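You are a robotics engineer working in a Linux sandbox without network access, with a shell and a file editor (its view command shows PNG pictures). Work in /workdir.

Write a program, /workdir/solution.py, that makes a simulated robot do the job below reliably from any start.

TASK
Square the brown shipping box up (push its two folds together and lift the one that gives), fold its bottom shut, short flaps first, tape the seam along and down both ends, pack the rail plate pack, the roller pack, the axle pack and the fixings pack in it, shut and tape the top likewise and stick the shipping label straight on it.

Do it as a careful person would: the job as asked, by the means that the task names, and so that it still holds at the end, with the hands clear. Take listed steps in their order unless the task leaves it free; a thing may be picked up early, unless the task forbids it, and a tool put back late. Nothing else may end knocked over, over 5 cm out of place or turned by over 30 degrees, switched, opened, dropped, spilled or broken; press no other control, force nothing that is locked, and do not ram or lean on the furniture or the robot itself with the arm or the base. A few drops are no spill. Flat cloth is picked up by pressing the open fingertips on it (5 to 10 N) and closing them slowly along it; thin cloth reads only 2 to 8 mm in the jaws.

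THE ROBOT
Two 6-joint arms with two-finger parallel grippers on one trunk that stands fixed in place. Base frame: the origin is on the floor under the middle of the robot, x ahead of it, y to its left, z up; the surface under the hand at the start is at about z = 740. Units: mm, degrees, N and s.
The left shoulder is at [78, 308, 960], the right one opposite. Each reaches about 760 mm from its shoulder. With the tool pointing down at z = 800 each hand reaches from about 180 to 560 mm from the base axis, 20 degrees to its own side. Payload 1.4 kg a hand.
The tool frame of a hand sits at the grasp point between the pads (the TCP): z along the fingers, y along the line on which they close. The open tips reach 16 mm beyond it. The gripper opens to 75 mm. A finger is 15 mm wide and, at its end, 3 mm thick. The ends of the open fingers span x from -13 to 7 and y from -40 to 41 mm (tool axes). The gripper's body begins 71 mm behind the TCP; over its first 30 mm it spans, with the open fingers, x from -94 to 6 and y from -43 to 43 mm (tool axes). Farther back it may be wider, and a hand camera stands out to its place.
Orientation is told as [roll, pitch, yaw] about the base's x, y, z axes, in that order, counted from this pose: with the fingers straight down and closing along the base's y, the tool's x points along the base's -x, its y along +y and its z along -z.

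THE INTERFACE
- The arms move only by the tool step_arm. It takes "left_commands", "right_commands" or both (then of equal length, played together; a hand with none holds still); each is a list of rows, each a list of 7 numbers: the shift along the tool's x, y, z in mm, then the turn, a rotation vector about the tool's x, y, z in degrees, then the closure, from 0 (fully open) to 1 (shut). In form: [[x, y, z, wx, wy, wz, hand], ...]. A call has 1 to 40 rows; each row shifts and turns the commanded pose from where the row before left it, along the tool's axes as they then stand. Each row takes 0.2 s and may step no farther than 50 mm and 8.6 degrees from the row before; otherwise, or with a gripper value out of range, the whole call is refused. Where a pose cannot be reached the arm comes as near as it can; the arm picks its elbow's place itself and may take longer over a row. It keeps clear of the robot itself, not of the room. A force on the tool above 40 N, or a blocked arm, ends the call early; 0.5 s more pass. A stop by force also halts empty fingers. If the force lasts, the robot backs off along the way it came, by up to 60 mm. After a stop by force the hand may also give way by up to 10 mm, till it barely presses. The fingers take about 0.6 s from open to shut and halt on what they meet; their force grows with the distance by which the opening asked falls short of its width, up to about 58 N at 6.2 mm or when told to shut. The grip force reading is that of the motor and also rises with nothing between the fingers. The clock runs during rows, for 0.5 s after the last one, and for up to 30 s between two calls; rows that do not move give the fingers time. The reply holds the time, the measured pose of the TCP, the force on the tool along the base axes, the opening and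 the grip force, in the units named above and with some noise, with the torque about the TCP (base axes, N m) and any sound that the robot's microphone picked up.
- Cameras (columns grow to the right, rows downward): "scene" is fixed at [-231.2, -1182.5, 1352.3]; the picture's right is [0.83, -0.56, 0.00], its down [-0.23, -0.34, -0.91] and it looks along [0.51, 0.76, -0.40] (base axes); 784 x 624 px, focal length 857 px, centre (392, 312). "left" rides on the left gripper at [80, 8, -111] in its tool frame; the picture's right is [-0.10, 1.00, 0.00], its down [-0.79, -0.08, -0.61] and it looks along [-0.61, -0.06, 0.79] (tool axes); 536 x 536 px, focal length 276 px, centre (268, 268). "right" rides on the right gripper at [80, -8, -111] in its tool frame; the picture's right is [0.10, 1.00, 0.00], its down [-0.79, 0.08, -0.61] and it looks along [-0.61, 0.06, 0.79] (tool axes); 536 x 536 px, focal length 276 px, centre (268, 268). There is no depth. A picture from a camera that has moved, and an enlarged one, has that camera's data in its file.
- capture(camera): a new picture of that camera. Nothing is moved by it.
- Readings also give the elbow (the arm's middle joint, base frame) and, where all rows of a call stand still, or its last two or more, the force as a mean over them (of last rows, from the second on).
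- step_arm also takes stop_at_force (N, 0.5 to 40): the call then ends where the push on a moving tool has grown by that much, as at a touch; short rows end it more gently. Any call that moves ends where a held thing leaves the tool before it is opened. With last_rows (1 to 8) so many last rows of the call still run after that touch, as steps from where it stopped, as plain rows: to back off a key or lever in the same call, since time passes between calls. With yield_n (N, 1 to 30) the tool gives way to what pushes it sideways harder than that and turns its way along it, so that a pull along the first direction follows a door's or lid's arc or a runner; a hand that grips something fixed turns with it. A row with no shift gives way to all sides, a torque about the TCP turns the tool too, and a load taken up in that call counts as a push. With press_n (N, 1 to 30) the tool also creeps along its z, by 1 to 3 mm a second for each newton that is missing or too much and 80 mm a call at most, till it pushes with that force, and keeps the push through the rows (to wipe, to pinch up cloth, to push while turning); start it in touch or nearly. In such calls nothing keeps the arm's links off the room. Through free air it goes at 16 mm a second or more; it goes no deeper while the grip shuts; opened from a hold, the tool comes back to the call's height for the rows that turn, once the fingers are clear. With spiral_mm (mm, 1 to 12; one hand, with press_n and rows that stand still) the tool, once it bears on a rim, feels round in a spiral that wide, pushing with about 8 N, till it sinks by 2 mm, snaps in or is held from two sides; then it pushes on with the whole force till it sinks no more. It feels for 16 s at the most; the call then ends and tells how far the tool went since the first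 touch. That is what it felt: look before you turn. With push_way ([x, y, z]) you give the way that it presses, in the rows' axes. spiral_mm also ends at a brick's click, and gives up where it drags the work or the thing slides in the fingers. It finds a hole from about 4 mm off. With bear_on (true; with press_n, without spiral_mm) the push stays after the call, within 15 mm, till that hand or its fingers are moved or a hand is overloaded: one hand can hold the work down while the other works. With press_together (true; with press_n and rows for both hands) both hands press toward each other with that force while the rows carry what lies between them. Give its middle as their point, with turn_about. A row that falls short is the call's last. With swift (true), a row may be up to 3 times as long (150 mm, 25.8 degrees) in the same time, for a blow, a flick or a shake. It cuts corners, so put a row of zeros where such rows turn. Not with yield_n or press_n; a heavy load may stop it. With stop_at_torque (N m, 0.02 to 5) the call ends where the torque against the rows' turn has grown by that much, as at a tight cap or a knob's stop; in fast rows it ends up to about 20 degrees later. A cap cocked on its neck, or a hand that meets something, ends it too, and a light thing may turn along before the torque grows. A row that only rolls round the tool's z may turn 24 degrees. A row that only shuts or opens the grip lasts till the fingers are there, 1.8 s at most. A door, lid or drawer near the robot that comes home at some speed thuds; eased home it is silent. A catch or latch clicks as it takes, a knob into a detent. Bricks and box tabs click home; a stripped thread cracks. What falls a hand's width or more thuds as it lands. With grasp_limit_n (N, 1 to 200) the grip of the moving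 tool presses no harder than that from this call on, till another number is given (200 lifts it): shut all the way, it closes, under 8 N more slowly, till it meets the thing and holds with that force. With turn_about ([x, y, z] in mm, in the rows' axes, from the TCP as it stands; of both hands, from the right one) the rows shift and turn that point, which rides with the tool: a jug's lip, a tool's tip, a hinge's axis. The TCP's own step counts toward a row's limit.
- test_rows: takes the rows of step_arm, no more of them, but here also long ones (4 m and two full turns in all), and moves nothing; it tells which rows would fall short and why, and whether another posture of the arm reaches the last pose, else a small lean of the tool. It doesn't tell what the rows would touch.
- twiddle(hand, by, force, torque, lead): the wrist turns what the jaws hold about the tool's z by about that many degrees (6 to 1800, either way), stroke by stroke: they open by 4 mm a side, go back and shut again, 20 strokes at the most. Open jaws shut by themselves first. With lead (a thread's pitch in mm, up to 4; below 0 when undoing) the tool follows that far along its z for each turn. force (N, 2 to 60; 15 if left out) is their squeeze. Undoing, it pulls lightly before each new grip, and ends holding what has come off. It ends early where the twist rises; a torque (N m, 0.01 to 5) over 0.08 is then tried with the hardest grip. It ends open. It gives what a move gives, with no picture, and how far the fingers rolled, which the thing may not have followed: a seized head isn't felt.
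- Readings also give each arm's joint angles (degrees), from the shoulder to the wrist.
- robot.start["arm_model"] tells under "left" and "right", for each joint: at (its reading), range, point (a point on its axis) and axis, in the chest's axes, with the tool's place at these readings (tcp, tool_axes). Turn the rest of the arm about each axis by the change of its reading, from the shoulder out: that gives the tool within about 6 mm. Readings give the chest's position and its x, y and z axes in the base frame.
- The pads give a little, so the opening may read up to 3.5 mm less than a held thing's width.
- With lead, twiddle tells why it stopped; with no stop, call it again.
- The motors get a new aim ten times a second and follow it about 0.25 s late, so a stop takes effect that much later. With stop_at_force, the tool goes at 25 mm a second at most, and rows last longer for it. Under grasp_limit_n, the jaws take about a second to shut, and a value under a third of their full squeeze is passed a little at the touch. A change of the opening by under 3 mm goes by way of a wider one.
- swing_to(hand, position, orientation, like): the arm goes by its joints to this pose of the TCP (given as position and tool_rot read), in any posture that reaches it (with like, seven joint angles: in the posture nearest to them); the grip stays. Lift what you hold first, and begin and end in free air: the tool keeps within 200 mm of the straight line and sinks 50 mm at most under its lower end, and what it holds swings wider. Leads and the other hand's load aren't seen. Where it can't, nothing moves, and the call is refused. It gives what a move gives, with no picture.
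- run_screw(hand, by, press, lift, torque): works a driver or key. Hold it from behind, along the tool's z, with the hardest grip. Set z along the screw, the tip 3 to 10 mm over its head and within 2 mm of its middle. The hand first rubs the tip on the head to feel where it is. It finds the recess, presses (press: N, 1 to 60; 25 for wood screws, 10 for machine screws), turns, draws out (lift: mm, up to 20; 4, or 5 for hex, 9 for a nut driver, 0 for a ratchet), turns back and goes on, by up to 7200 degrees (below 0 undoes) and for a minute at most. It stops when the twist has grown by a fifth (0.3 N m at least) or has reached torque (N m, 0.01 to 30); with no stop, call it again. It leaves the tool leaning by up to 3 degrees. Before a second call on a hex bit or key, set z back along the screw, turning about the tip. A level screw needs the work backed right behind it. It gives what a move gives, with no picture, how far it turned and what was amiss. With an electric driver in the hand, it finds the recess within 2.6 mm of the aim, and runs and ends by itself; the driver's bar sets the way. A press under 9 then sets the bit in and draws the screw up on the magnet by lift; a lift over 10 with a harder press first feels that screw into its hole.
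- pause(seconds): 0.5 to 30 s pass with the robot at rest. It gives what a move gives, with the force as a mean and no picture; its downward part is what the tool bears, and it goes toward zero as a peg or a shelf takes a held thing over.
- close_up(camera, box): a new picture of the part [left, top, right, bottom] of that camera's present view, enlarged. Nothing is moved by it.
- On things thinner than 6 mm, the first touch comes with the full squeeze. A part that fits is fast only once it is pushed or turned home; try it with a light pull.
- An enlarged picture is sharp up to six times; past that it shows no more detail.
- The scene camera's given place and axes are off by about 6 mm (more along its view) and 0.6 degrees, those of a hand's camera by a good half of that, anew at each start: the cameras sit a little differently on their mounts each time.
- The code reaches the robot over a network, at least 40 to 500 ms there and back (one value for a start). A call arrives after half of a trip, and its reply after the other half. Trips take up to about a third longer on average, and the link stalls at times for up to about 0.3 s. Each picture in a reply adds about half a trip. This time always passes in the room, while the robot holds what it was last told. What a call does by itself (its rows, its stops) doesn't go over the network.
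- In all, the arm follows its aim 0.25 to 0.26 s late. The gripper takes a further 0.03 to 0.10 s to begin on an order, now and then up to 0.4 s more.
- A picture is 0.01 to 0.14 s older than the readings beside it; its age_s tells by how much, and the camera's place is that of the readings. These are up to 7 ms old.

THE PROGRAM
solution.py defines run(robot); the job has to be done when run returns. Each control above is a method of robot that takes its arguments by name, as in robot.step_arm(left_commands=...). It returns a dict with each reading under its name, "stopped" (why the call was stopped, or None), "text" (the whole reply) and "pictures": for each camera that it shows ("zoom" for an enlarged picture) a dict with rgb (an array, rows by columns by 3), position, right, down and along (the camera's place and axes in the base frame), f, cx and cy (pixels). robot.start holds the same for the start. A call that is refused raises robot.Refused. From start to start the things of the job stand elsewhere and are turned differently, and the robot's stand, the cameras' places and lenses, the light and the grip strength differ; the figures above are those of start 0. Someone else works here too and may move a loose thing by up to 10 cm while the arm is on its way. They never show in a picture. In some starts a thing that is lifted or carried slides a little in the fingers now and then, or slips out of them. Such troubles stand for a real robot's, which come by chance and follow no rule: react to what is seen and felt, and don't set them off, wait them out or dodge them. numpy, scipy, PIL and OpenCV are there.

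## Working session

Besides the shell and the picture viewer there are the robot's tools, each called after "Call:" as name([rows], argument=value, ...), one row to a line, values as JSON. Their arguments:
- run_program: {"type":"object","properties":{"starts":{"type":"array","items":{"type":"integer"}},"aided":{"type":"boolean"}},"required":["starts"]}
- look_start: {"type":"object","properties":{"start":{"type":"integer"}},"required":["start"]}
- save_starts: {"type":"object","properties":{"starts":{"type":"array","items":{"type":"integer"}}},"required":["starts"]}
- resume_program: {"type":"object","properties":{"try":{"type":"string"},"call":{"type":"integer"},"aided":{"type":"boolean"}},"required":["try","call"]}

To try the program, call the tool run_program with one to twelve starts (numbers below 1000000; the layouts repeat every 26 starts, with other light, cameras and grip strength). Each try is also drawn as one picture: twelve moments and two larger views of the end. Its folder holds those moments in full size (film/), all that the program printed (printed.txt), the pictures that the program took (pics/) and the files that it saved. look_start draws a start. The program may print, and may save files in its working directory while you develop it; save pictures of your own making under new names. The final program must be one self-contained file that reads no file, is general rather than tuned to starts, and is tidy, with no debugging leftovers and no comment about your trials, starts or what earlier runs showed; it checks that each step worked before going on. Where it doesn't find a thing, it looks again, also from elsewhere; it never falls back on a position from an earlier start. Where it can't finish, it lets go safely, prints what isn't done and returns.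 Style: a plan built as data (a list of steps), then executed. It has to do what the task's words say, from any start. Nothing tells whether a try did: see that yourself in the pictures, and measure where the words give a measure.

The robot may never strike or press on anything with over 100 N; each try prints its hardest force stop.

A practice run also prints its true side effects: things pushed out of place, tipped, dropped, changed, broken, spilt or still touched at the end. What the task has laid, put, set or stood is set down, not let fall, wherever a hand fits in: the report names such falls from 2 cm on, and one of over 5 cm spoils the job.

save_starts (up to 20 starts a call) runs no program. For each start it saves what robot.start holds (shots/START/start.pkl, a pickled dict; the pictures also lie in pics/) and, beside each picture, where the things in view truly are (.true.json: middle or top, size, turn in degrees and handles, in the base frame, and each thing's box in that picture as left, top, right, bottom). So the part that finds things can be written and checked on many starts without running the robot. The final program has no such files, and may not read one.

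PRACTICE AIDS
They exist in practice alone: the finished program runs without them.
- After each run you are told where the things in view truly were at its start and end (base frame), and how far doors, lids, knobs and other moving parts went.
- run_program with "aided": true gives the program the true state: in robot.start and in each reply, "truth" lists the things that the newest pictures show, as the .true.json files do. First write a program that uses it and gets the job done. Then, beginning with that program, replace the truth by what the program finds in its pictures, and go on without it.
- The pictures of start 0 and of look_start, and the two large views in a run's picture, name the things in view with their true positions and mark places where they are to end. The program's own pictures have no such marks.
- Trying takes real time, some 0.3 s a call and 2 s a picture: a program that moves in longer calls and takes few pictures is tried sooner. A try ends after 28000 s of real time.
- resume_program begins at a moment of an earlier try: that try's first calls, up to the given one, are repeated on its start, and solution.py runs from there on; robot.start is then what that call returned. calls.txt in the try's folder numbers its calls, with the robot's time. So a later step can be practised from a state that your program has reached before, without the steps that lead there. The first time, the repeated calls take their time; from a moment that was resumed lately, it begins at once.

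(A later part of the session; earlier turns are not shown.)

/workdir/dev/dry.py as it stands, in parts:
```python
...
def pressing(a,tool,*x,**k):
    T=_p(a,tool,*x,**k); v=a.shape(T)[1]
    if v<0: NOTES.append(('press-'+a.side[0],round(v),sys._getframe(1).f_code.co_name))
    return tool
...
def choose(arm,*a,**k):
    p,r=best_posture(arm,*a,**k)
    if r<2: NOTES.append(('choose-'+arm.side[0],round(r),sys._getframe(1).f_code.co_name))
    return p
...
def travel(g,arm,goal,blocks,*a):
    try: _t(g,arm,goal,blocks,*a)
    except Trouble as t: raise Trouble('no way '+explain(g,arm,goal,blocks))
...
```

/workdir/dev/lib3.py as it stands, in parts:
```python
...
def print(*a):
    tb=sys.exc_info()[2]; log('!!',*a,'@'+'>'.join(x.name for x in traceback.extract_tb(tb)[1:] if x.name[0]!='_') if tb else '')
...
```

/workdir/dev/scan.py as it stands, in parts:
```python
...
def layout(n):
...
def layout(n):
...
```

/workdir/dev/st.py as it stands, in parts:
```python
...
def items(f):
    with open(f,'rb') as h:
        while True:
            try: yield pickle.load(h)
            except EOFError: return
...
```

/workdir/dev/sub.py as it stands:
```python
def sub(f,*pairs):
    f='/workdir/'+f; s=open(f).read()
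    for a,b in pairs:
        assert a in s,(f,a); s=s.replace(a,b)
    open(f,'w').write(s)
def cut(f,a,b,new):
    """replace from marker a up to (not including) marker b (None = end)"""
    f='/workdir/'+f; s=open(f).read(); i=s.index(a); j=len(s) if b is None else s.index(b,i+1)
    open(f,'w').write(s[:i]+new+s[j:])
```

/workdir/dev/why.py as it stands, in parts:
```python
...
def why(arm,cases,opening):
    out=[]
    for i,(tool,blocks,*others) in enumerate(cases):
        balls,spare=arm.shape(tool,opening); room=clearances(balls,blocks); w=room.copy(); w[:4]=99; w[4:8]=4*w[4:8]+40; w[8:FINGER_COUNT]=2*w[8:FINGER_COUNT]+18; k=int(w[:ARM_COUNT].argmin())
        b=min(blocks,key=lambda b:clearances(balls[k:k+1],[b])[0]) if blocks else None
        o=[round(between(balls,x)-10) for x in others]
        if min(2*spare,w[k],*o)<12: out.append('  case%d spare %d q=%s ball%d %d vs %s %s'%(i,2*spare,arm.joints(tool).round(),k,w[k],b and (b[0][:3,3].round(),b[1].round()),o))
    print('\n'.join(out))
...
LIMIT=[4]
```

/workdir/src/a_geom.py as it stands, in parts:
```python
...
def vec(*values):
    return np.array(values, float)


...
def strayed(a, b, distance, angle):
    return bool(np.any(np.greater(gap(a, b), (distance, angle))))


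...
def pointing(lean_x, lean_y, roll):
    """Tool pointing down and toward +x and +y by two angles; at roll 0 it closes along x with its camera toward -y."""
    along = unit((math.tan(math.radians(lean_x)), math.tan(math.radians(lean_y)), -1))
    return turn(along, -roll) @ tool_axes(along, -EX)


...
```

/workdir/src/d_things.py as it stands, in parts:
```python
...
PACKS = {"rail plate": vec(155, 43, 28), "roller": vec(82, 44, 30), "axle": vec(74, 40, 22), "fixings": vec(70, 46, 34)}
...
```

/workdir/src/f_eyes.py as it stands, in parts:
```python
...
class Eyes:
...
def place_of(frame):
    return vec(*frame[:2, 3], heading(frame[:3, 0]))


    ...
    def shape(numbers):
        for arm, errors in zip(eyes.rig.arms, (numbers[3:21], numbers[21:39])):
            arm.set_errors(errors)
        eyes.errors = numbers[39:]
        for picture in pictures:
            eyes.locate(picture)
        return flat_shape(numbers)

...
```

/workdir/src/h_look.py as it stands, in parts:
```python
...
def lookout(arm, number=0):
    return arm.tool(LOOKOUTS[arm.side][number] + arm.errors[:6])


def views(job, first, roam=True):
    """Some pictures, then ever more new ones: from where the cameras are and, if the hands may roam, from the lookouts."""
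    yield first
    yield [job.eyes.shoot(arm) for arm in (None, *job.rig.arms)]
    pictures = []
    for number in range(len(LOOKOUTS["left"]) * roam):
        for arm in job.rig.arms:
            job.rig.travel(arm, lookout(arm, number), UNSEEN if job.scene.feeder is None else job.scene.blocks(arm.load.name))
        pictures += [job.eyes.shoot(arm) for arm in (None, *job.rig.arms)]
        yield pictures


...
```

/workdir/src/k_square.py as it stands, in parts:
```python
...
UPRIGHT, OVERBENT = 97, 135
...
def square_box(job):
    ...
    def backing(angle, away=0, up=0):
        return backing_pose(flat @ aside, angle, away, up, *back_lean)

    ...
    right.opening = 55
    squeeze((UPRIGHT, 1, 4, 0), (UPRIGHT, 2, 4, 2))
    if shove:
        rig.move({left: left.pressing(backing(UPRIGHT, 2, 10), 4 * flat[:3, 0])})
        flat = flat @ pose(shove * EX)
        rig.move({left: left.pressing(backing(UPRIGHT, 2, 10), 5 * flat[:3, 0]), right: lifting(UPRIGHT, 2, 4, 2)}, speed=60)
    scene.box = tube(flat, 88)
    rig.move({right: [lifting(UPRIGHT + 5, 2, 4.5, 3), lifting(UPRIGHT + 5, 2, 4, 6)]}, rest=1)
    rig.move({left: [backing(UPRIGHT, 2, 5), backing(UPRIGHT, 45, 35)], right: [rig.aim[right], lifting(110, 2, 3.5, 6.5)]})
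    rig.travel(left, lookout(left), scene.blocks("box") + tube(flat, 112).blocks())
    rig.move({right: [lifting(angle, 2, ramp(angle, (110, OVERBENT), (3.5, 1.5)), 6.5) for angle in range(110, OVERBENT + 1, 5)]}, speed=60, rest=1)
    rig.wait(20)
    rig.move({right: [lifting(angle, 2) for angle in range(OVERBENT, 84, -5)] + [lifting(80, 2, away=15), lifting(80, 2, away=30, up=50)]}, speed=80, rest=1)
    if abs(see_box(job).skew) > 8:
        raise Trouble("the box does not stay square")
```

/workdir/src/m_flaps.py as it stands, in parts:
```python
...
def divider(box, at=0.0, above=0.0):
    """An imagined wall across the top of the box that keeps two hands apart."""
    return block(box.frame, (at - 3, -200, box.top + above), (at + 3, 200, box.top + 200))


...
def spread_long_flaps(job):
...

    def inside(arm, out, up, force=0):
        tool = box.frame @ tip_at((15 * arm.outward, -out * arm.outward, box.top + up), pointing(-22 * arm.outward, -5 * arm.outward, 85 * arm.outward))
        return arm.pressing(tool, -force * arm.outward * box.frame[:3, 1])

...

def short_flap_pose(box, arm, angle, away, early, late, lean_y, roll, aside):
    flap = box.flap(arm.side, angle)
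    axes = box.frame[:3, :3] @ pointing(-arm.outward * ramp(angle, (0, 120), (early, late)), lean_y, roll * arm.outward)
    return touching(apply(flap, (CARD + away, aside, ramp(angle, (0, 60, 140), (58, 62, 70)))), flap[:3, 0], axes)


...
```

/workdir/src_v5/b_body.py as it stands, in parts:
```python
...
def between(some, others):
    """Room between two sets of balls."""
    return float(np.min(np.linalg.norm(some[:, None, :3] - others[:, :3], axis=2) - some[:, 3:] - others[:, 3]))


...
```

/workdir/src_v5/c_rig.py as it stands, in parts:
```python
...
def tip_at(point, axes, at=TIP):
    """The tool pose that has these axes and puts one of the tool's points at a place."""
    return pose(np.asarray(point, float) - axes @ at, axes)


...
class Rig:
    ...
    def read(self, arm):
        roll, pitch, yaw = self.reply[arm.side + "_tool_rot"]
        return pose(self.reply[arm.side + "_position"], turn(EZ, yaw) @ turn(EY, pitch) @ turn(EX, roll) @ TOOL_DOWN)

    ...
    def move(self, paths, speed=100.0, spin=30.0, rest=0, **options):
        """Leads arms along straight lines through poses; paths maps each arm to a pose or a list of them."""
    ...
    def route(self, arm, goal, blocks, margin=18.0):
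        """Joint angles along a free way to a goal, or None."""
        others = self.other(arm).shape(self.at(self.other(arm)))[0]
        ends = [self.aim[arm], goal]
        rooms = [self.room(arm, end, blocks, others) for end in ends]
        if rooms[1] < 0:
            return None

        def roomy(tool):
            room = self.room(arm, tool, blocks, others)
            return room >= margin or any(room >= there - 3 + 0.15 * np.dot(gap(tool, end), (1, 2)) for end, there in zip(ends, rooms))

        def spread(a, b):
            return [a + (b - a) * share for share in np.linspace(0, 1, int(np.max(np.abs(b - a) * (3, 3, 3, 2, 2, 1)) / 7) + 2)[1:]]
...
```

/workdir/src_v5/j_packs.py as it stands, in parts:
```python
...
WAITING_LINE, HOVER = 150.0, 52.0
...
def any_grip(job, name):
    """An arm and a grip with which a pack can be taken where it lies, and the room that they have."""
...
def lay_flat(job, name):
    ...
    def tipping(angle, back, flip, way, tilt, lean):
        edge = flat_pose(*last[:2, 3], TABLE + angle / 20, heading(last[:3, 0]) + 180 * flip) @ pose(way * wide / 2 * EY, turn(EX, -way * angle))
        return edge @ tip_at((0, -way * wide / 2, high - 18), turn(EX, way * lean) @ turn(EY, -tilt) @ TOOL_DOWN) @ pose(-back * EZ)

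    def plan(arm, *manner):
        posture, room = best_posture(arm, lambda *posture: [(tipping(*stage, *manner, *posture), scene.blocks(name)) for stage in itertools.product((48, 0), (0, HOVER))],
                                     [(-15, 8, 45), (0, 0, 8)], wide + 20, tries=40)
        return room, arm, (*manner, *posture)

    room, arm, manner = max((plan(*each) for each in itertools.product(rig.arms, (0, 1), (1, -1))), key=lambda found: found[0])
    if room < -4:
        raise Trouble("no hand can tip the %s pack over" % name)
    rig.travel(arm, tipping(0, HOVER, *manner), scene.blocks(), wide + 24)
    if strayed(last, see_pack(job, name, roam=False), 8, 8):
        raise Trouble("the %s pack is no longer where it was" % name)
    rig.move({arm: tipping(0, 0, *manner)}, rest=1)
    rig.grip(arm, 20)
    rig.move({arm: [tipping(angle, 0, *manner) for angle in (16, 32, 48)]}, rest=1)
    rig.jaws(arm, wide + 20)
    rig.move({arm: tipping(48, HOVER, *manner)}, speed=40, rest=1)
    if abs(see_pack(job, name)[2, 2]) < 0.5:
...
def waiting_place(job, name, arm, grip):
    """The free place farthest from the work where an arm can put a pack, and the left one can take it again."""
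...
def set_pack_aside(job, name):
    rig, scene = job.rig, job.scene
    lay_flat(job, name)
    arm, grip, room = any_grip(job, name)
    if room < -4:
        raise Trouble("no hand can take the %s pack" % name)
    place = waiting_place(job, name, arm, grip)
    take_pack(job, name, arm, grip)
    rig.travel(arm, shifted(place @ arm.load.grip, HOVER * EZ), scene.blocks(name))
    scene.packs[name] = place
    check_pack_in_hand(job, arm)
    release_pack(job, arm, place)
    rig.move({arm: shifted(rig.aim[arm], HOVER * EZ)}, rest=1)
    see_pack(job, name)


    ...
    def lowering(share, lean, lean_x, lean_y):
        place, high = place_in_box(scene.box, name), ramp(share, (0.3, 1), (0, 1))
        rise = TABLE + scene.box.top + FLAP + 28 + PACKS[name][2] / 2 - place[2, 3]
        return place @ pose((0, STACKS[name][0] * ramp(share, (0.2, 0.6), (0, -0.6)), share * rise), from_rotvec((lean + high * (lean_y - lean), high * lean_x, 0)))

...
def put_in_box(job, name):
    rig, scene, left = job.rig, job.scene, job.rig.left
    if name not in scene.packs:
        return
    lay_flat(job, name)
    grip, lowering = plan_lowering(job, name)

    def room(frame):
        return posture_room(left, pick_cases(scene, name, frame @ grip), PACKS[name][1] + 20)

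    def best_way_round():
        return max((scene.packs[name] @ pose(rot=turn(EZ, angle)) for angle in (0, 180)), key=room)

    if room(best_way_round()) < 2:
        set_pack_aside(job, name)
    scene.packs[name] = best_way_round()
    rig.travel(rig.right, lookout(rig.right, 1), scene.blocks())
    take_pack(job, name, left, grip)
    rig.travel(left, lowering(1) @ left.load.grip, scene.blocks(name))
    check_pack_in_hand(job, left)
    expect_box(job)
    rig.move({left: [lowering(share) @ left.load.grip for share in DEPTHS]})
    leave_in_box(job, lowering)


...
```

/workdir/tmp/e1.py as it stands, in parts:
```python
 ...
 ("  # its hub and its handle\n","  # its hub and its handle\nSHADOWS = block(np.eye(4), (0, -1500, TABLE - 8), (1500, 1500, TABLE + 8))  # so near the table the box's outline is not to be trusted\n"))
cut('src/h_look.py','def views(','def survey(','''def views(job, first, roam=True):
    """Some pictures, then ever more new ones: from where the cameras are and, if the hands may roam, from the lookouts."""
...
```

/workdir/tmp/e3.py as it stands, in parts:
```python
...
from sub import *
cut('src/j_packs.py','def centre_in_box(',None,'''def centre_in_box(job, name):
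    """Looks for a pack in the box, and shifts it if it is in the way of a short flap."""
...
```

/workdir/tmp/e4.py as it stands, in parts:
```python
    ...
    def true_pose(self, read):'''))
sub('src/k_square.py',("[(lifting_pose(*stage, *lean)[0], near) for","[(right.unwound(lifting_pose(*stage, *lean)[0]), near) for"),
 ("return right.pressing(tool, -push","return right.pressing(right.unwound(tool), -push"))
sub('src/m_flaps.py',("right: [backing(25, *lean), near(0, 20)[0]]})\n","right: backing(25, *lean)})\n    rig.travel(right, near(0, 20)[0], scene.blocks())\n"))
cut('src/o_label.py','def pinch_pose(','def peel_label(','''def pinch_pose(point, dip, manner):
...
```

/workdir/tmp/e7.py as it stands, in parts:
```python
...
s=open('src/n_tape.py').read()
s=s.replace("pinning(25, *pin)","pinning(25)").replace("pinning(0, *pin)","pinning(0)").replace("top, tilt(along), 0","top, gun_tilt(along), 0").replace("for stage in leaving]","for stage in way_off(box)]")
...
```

```bash
cd /workdir && python3 - <<'E'
import sys; sys.path.insert(0,'dev')
from sub import *
sub('src/c_rig.py',('if rooms[1] < 0:','if rooms[1] < -5:'))
sub('src/k_square.py',('backing(UPRIGHT, 45, 35)','backing(UPRIGHT, 34, 55)'))
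sub('src/j_packs.py',('''    rig.travel(rig.right, lookout(rig.right, 1), scene.blocks())
''','''    swept = np.vstack([left.shape(lowering(share) @ grip)[0] for share in (0, 1)])
    rig.travel(rig.right, lookout(rig.right, int(between(swept, rig.right.shape(lookout(rig.right, 1))[0]) > 45)), scene.blocks())
'''),('''    place = waiting_place(job, name, arm, grip)
''','''    place = waiting_place(job, name, arm, grip)
    make_way(job, arm)
'''),('''    rig.travel(arm, tipping(0, HOVER''','''    make_way(job, arm)
    rig.travel(arm, tipping(0, HOVER'''))
sub('src/h_look.py',('def views(','''def make_way(job, arm):
    """Takes the other arm out of this one's way."""
    other = job.rig.other(arm)
    if strayed(job.rig.aim[other], lookout(other), 20, 5):
        job.rig.travel(other, lookout(other), job.scene.blocks())


def views('''))
cut('src/m_flaps.py','    def inside(arm','def short_flap_pose','''    def inside(arm, out, up, force, *lean):
        tool = box.frame @ tip_at((18 * arm.outward, -out * arm.outward, box.top + up), pointing(*arm.outward * vec(*lean)))
        return arm.pressing(tool, -force * arm.outward * box.frame[:3, 1])

    blocks, leans = job.scene.blocks("box") + box.blocks(far=-15, near=-15) + [divider(box)], {}
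    for arm in rig.arms:
        leans[arm] = choose(arm, lambda *lean: [(inside(arm, *stage, 0, *lean), blocks) for stage in ((52, 105), (52, 62), (100, 58))], [(-50, -35, -20), (-20, 0, 10), (60, 88, 110)])
        rig.travel(arm, inside(arm, 52, 105, 0, *leans[arm]), job.scene.blocks(), 0)
    for stages in ([(52, 62, 0), (82, 62, 0), (100, 58, 3.5)], [(70, 62, 0), (60, 110, 0)]):
        rig.move({arm: [inside(arm, *stage, *leans[arm]) for stage in stages] for arm in rig.arms}, speed=60, rest=6)


''')
E
(python3 dev/dry.py 12 18 15 > tmp/d1.txt 2>&1 &) ; python3 - <<'E'
exec(open('dev/why.py').read())
j=layout(23); s=j.scene; print({k:place_of(v) for k,v in s.packs.items()},s.front_edge,place_of(s.feeder))
for k in PACKS:
    LIMIT[0]=-99; print(k,any_grip(j,k)[2])
s.packs={'axle':s.packs['axle']}; LIMIT[0]=4; any_grip(j,'axle')
E
python3 dev/dry.py 17; sleep 45; cat tmp/d1.txt | cut -c1-300
```

```text
(made-up scene)
{'rail plate': array([459., 122.,   1.]), 'roller': array([395., -57.,  72.]), 'axle': array([ 635., -212.,  -79.]), 'fixings': array([374., 208., 175.])} 211.053978992022 [521.   4.   3.]
rail plate 29.18845882293105
roller 29.940579155585723
left -124 [-15.   8. -12.]
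  case0 spare -116 q=[ -39.   88.   14.   59.   -1. -139.] ball39 48 vs (array([-120.,    0.,  831.]), array([280., 450.,  31.])) []
  case1 spare -121 q=[ -39.   83.   14.   64.   -1. -139.] ball39 48 vs (array([-120.,    0.,  831.]), array([280., 450.,  31.])) []
axle -6.279662413524471
fixings 30.0
left -82 [48. -7. 12.]
  case0 spare -76 q=[-38.  91.  14.  30. -23.  37.] ball25 -22 vs (array([547.,   5., 778.]), array([60., 60., 38.])) []
  case1 spare -78 q=[-38.  86.  14.  36. -23.  37.] ball25 -4 vs (array([547.,   5., 778.]), array([60., 60., 38.])) []
left -124 [-15.   8. -12.]
  case0 spare -116 q=[ -39.   88.   14.   59.   -1. -139.] ball39 48 vs (array([-120.,    0.,  831.]), array([280., 450.,  31.])) []
  case1 spare -121 q=[ -39.   83.   14.   64.   -1. -139.] ball39 48 vs (array([-120.,    0.,  831.]), array([280., 450.,  31.])) []
right -6 [15.  0. 12.]
  case0 spare 3 q=[  9.  76.  33.  59. -14.  88.] ball25 44 vs (array([547.,   5., 778.]), array([60., 60., 38.])) []
  case1 spare -4 q=[  9.  79.  14.  75. -14.  88.] ball39 48 vs (array([-120.,    0.,  831.]), array([280., 450.,  31.])) []
right -7 [  5.   0. -12.]
  case0 spare 2 q=[ 11.  77.  32.  60.   5. -90.] ball39 48 vs (array([-120.,    0.,  831.]), array([280., 450.,  31.])) []
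  case1 spare -4 q=[ 11.  80.  14.  75.   5. -90.] ball39 48 vs (array([-120.,    0.,  831.]), array([280., 450.,  31.])) []
(made-up scene)
17 sim 805 cpu 80 (509, -211, -83) (499, -130, -83) (424, -20, -92) (424, -150, -57) (424, 0, -92) (424, -150, -57)
  12 square the box up {'hit-l@square_box': -2, 'load-l@square_box': -2} 
  12 put the roller pack in {'choose-l@plan_lowering': 2} 
12 sim 854 cpu 97 (458, -368, -84) (450, -286, -84) (350, -40, -84) (395, -135, -57) (350, -40, -84) (380, -150, -57)
```

```bash
cd /workdir && wc -l src/*.py && cat tmp/d1.txt | tail -40
```

```text
   120 src/a_geom.py
   191 src/b_body.py
   206 src/c_rig.py
   112 src/d_things.py
   194 src/e_sight.py
   110 src/f_eyes.py
   129 src/g_find.py
   118 src/h_look.py
   232 src/j_packs.py
   109 src/k_square.py
   125 src/l_carry.py
   166 src/m_flaps.py
   276 src/n_tape.py
   115 src/o_label.py
   107 src/z_plan.py
  2310 total
  12 square the box up {'hit-l@square_box': -2, 'load-l@square_box': -2} 
  12 put the roller pack in {'choose-l@plan_lowering': 2} 
12 sim 854 cpu 97 (458, -368, -84) (450, -286, -84) (350, -40, -84) (395, -135, -57) (350, -40, -84) (380, -150, -57)
```

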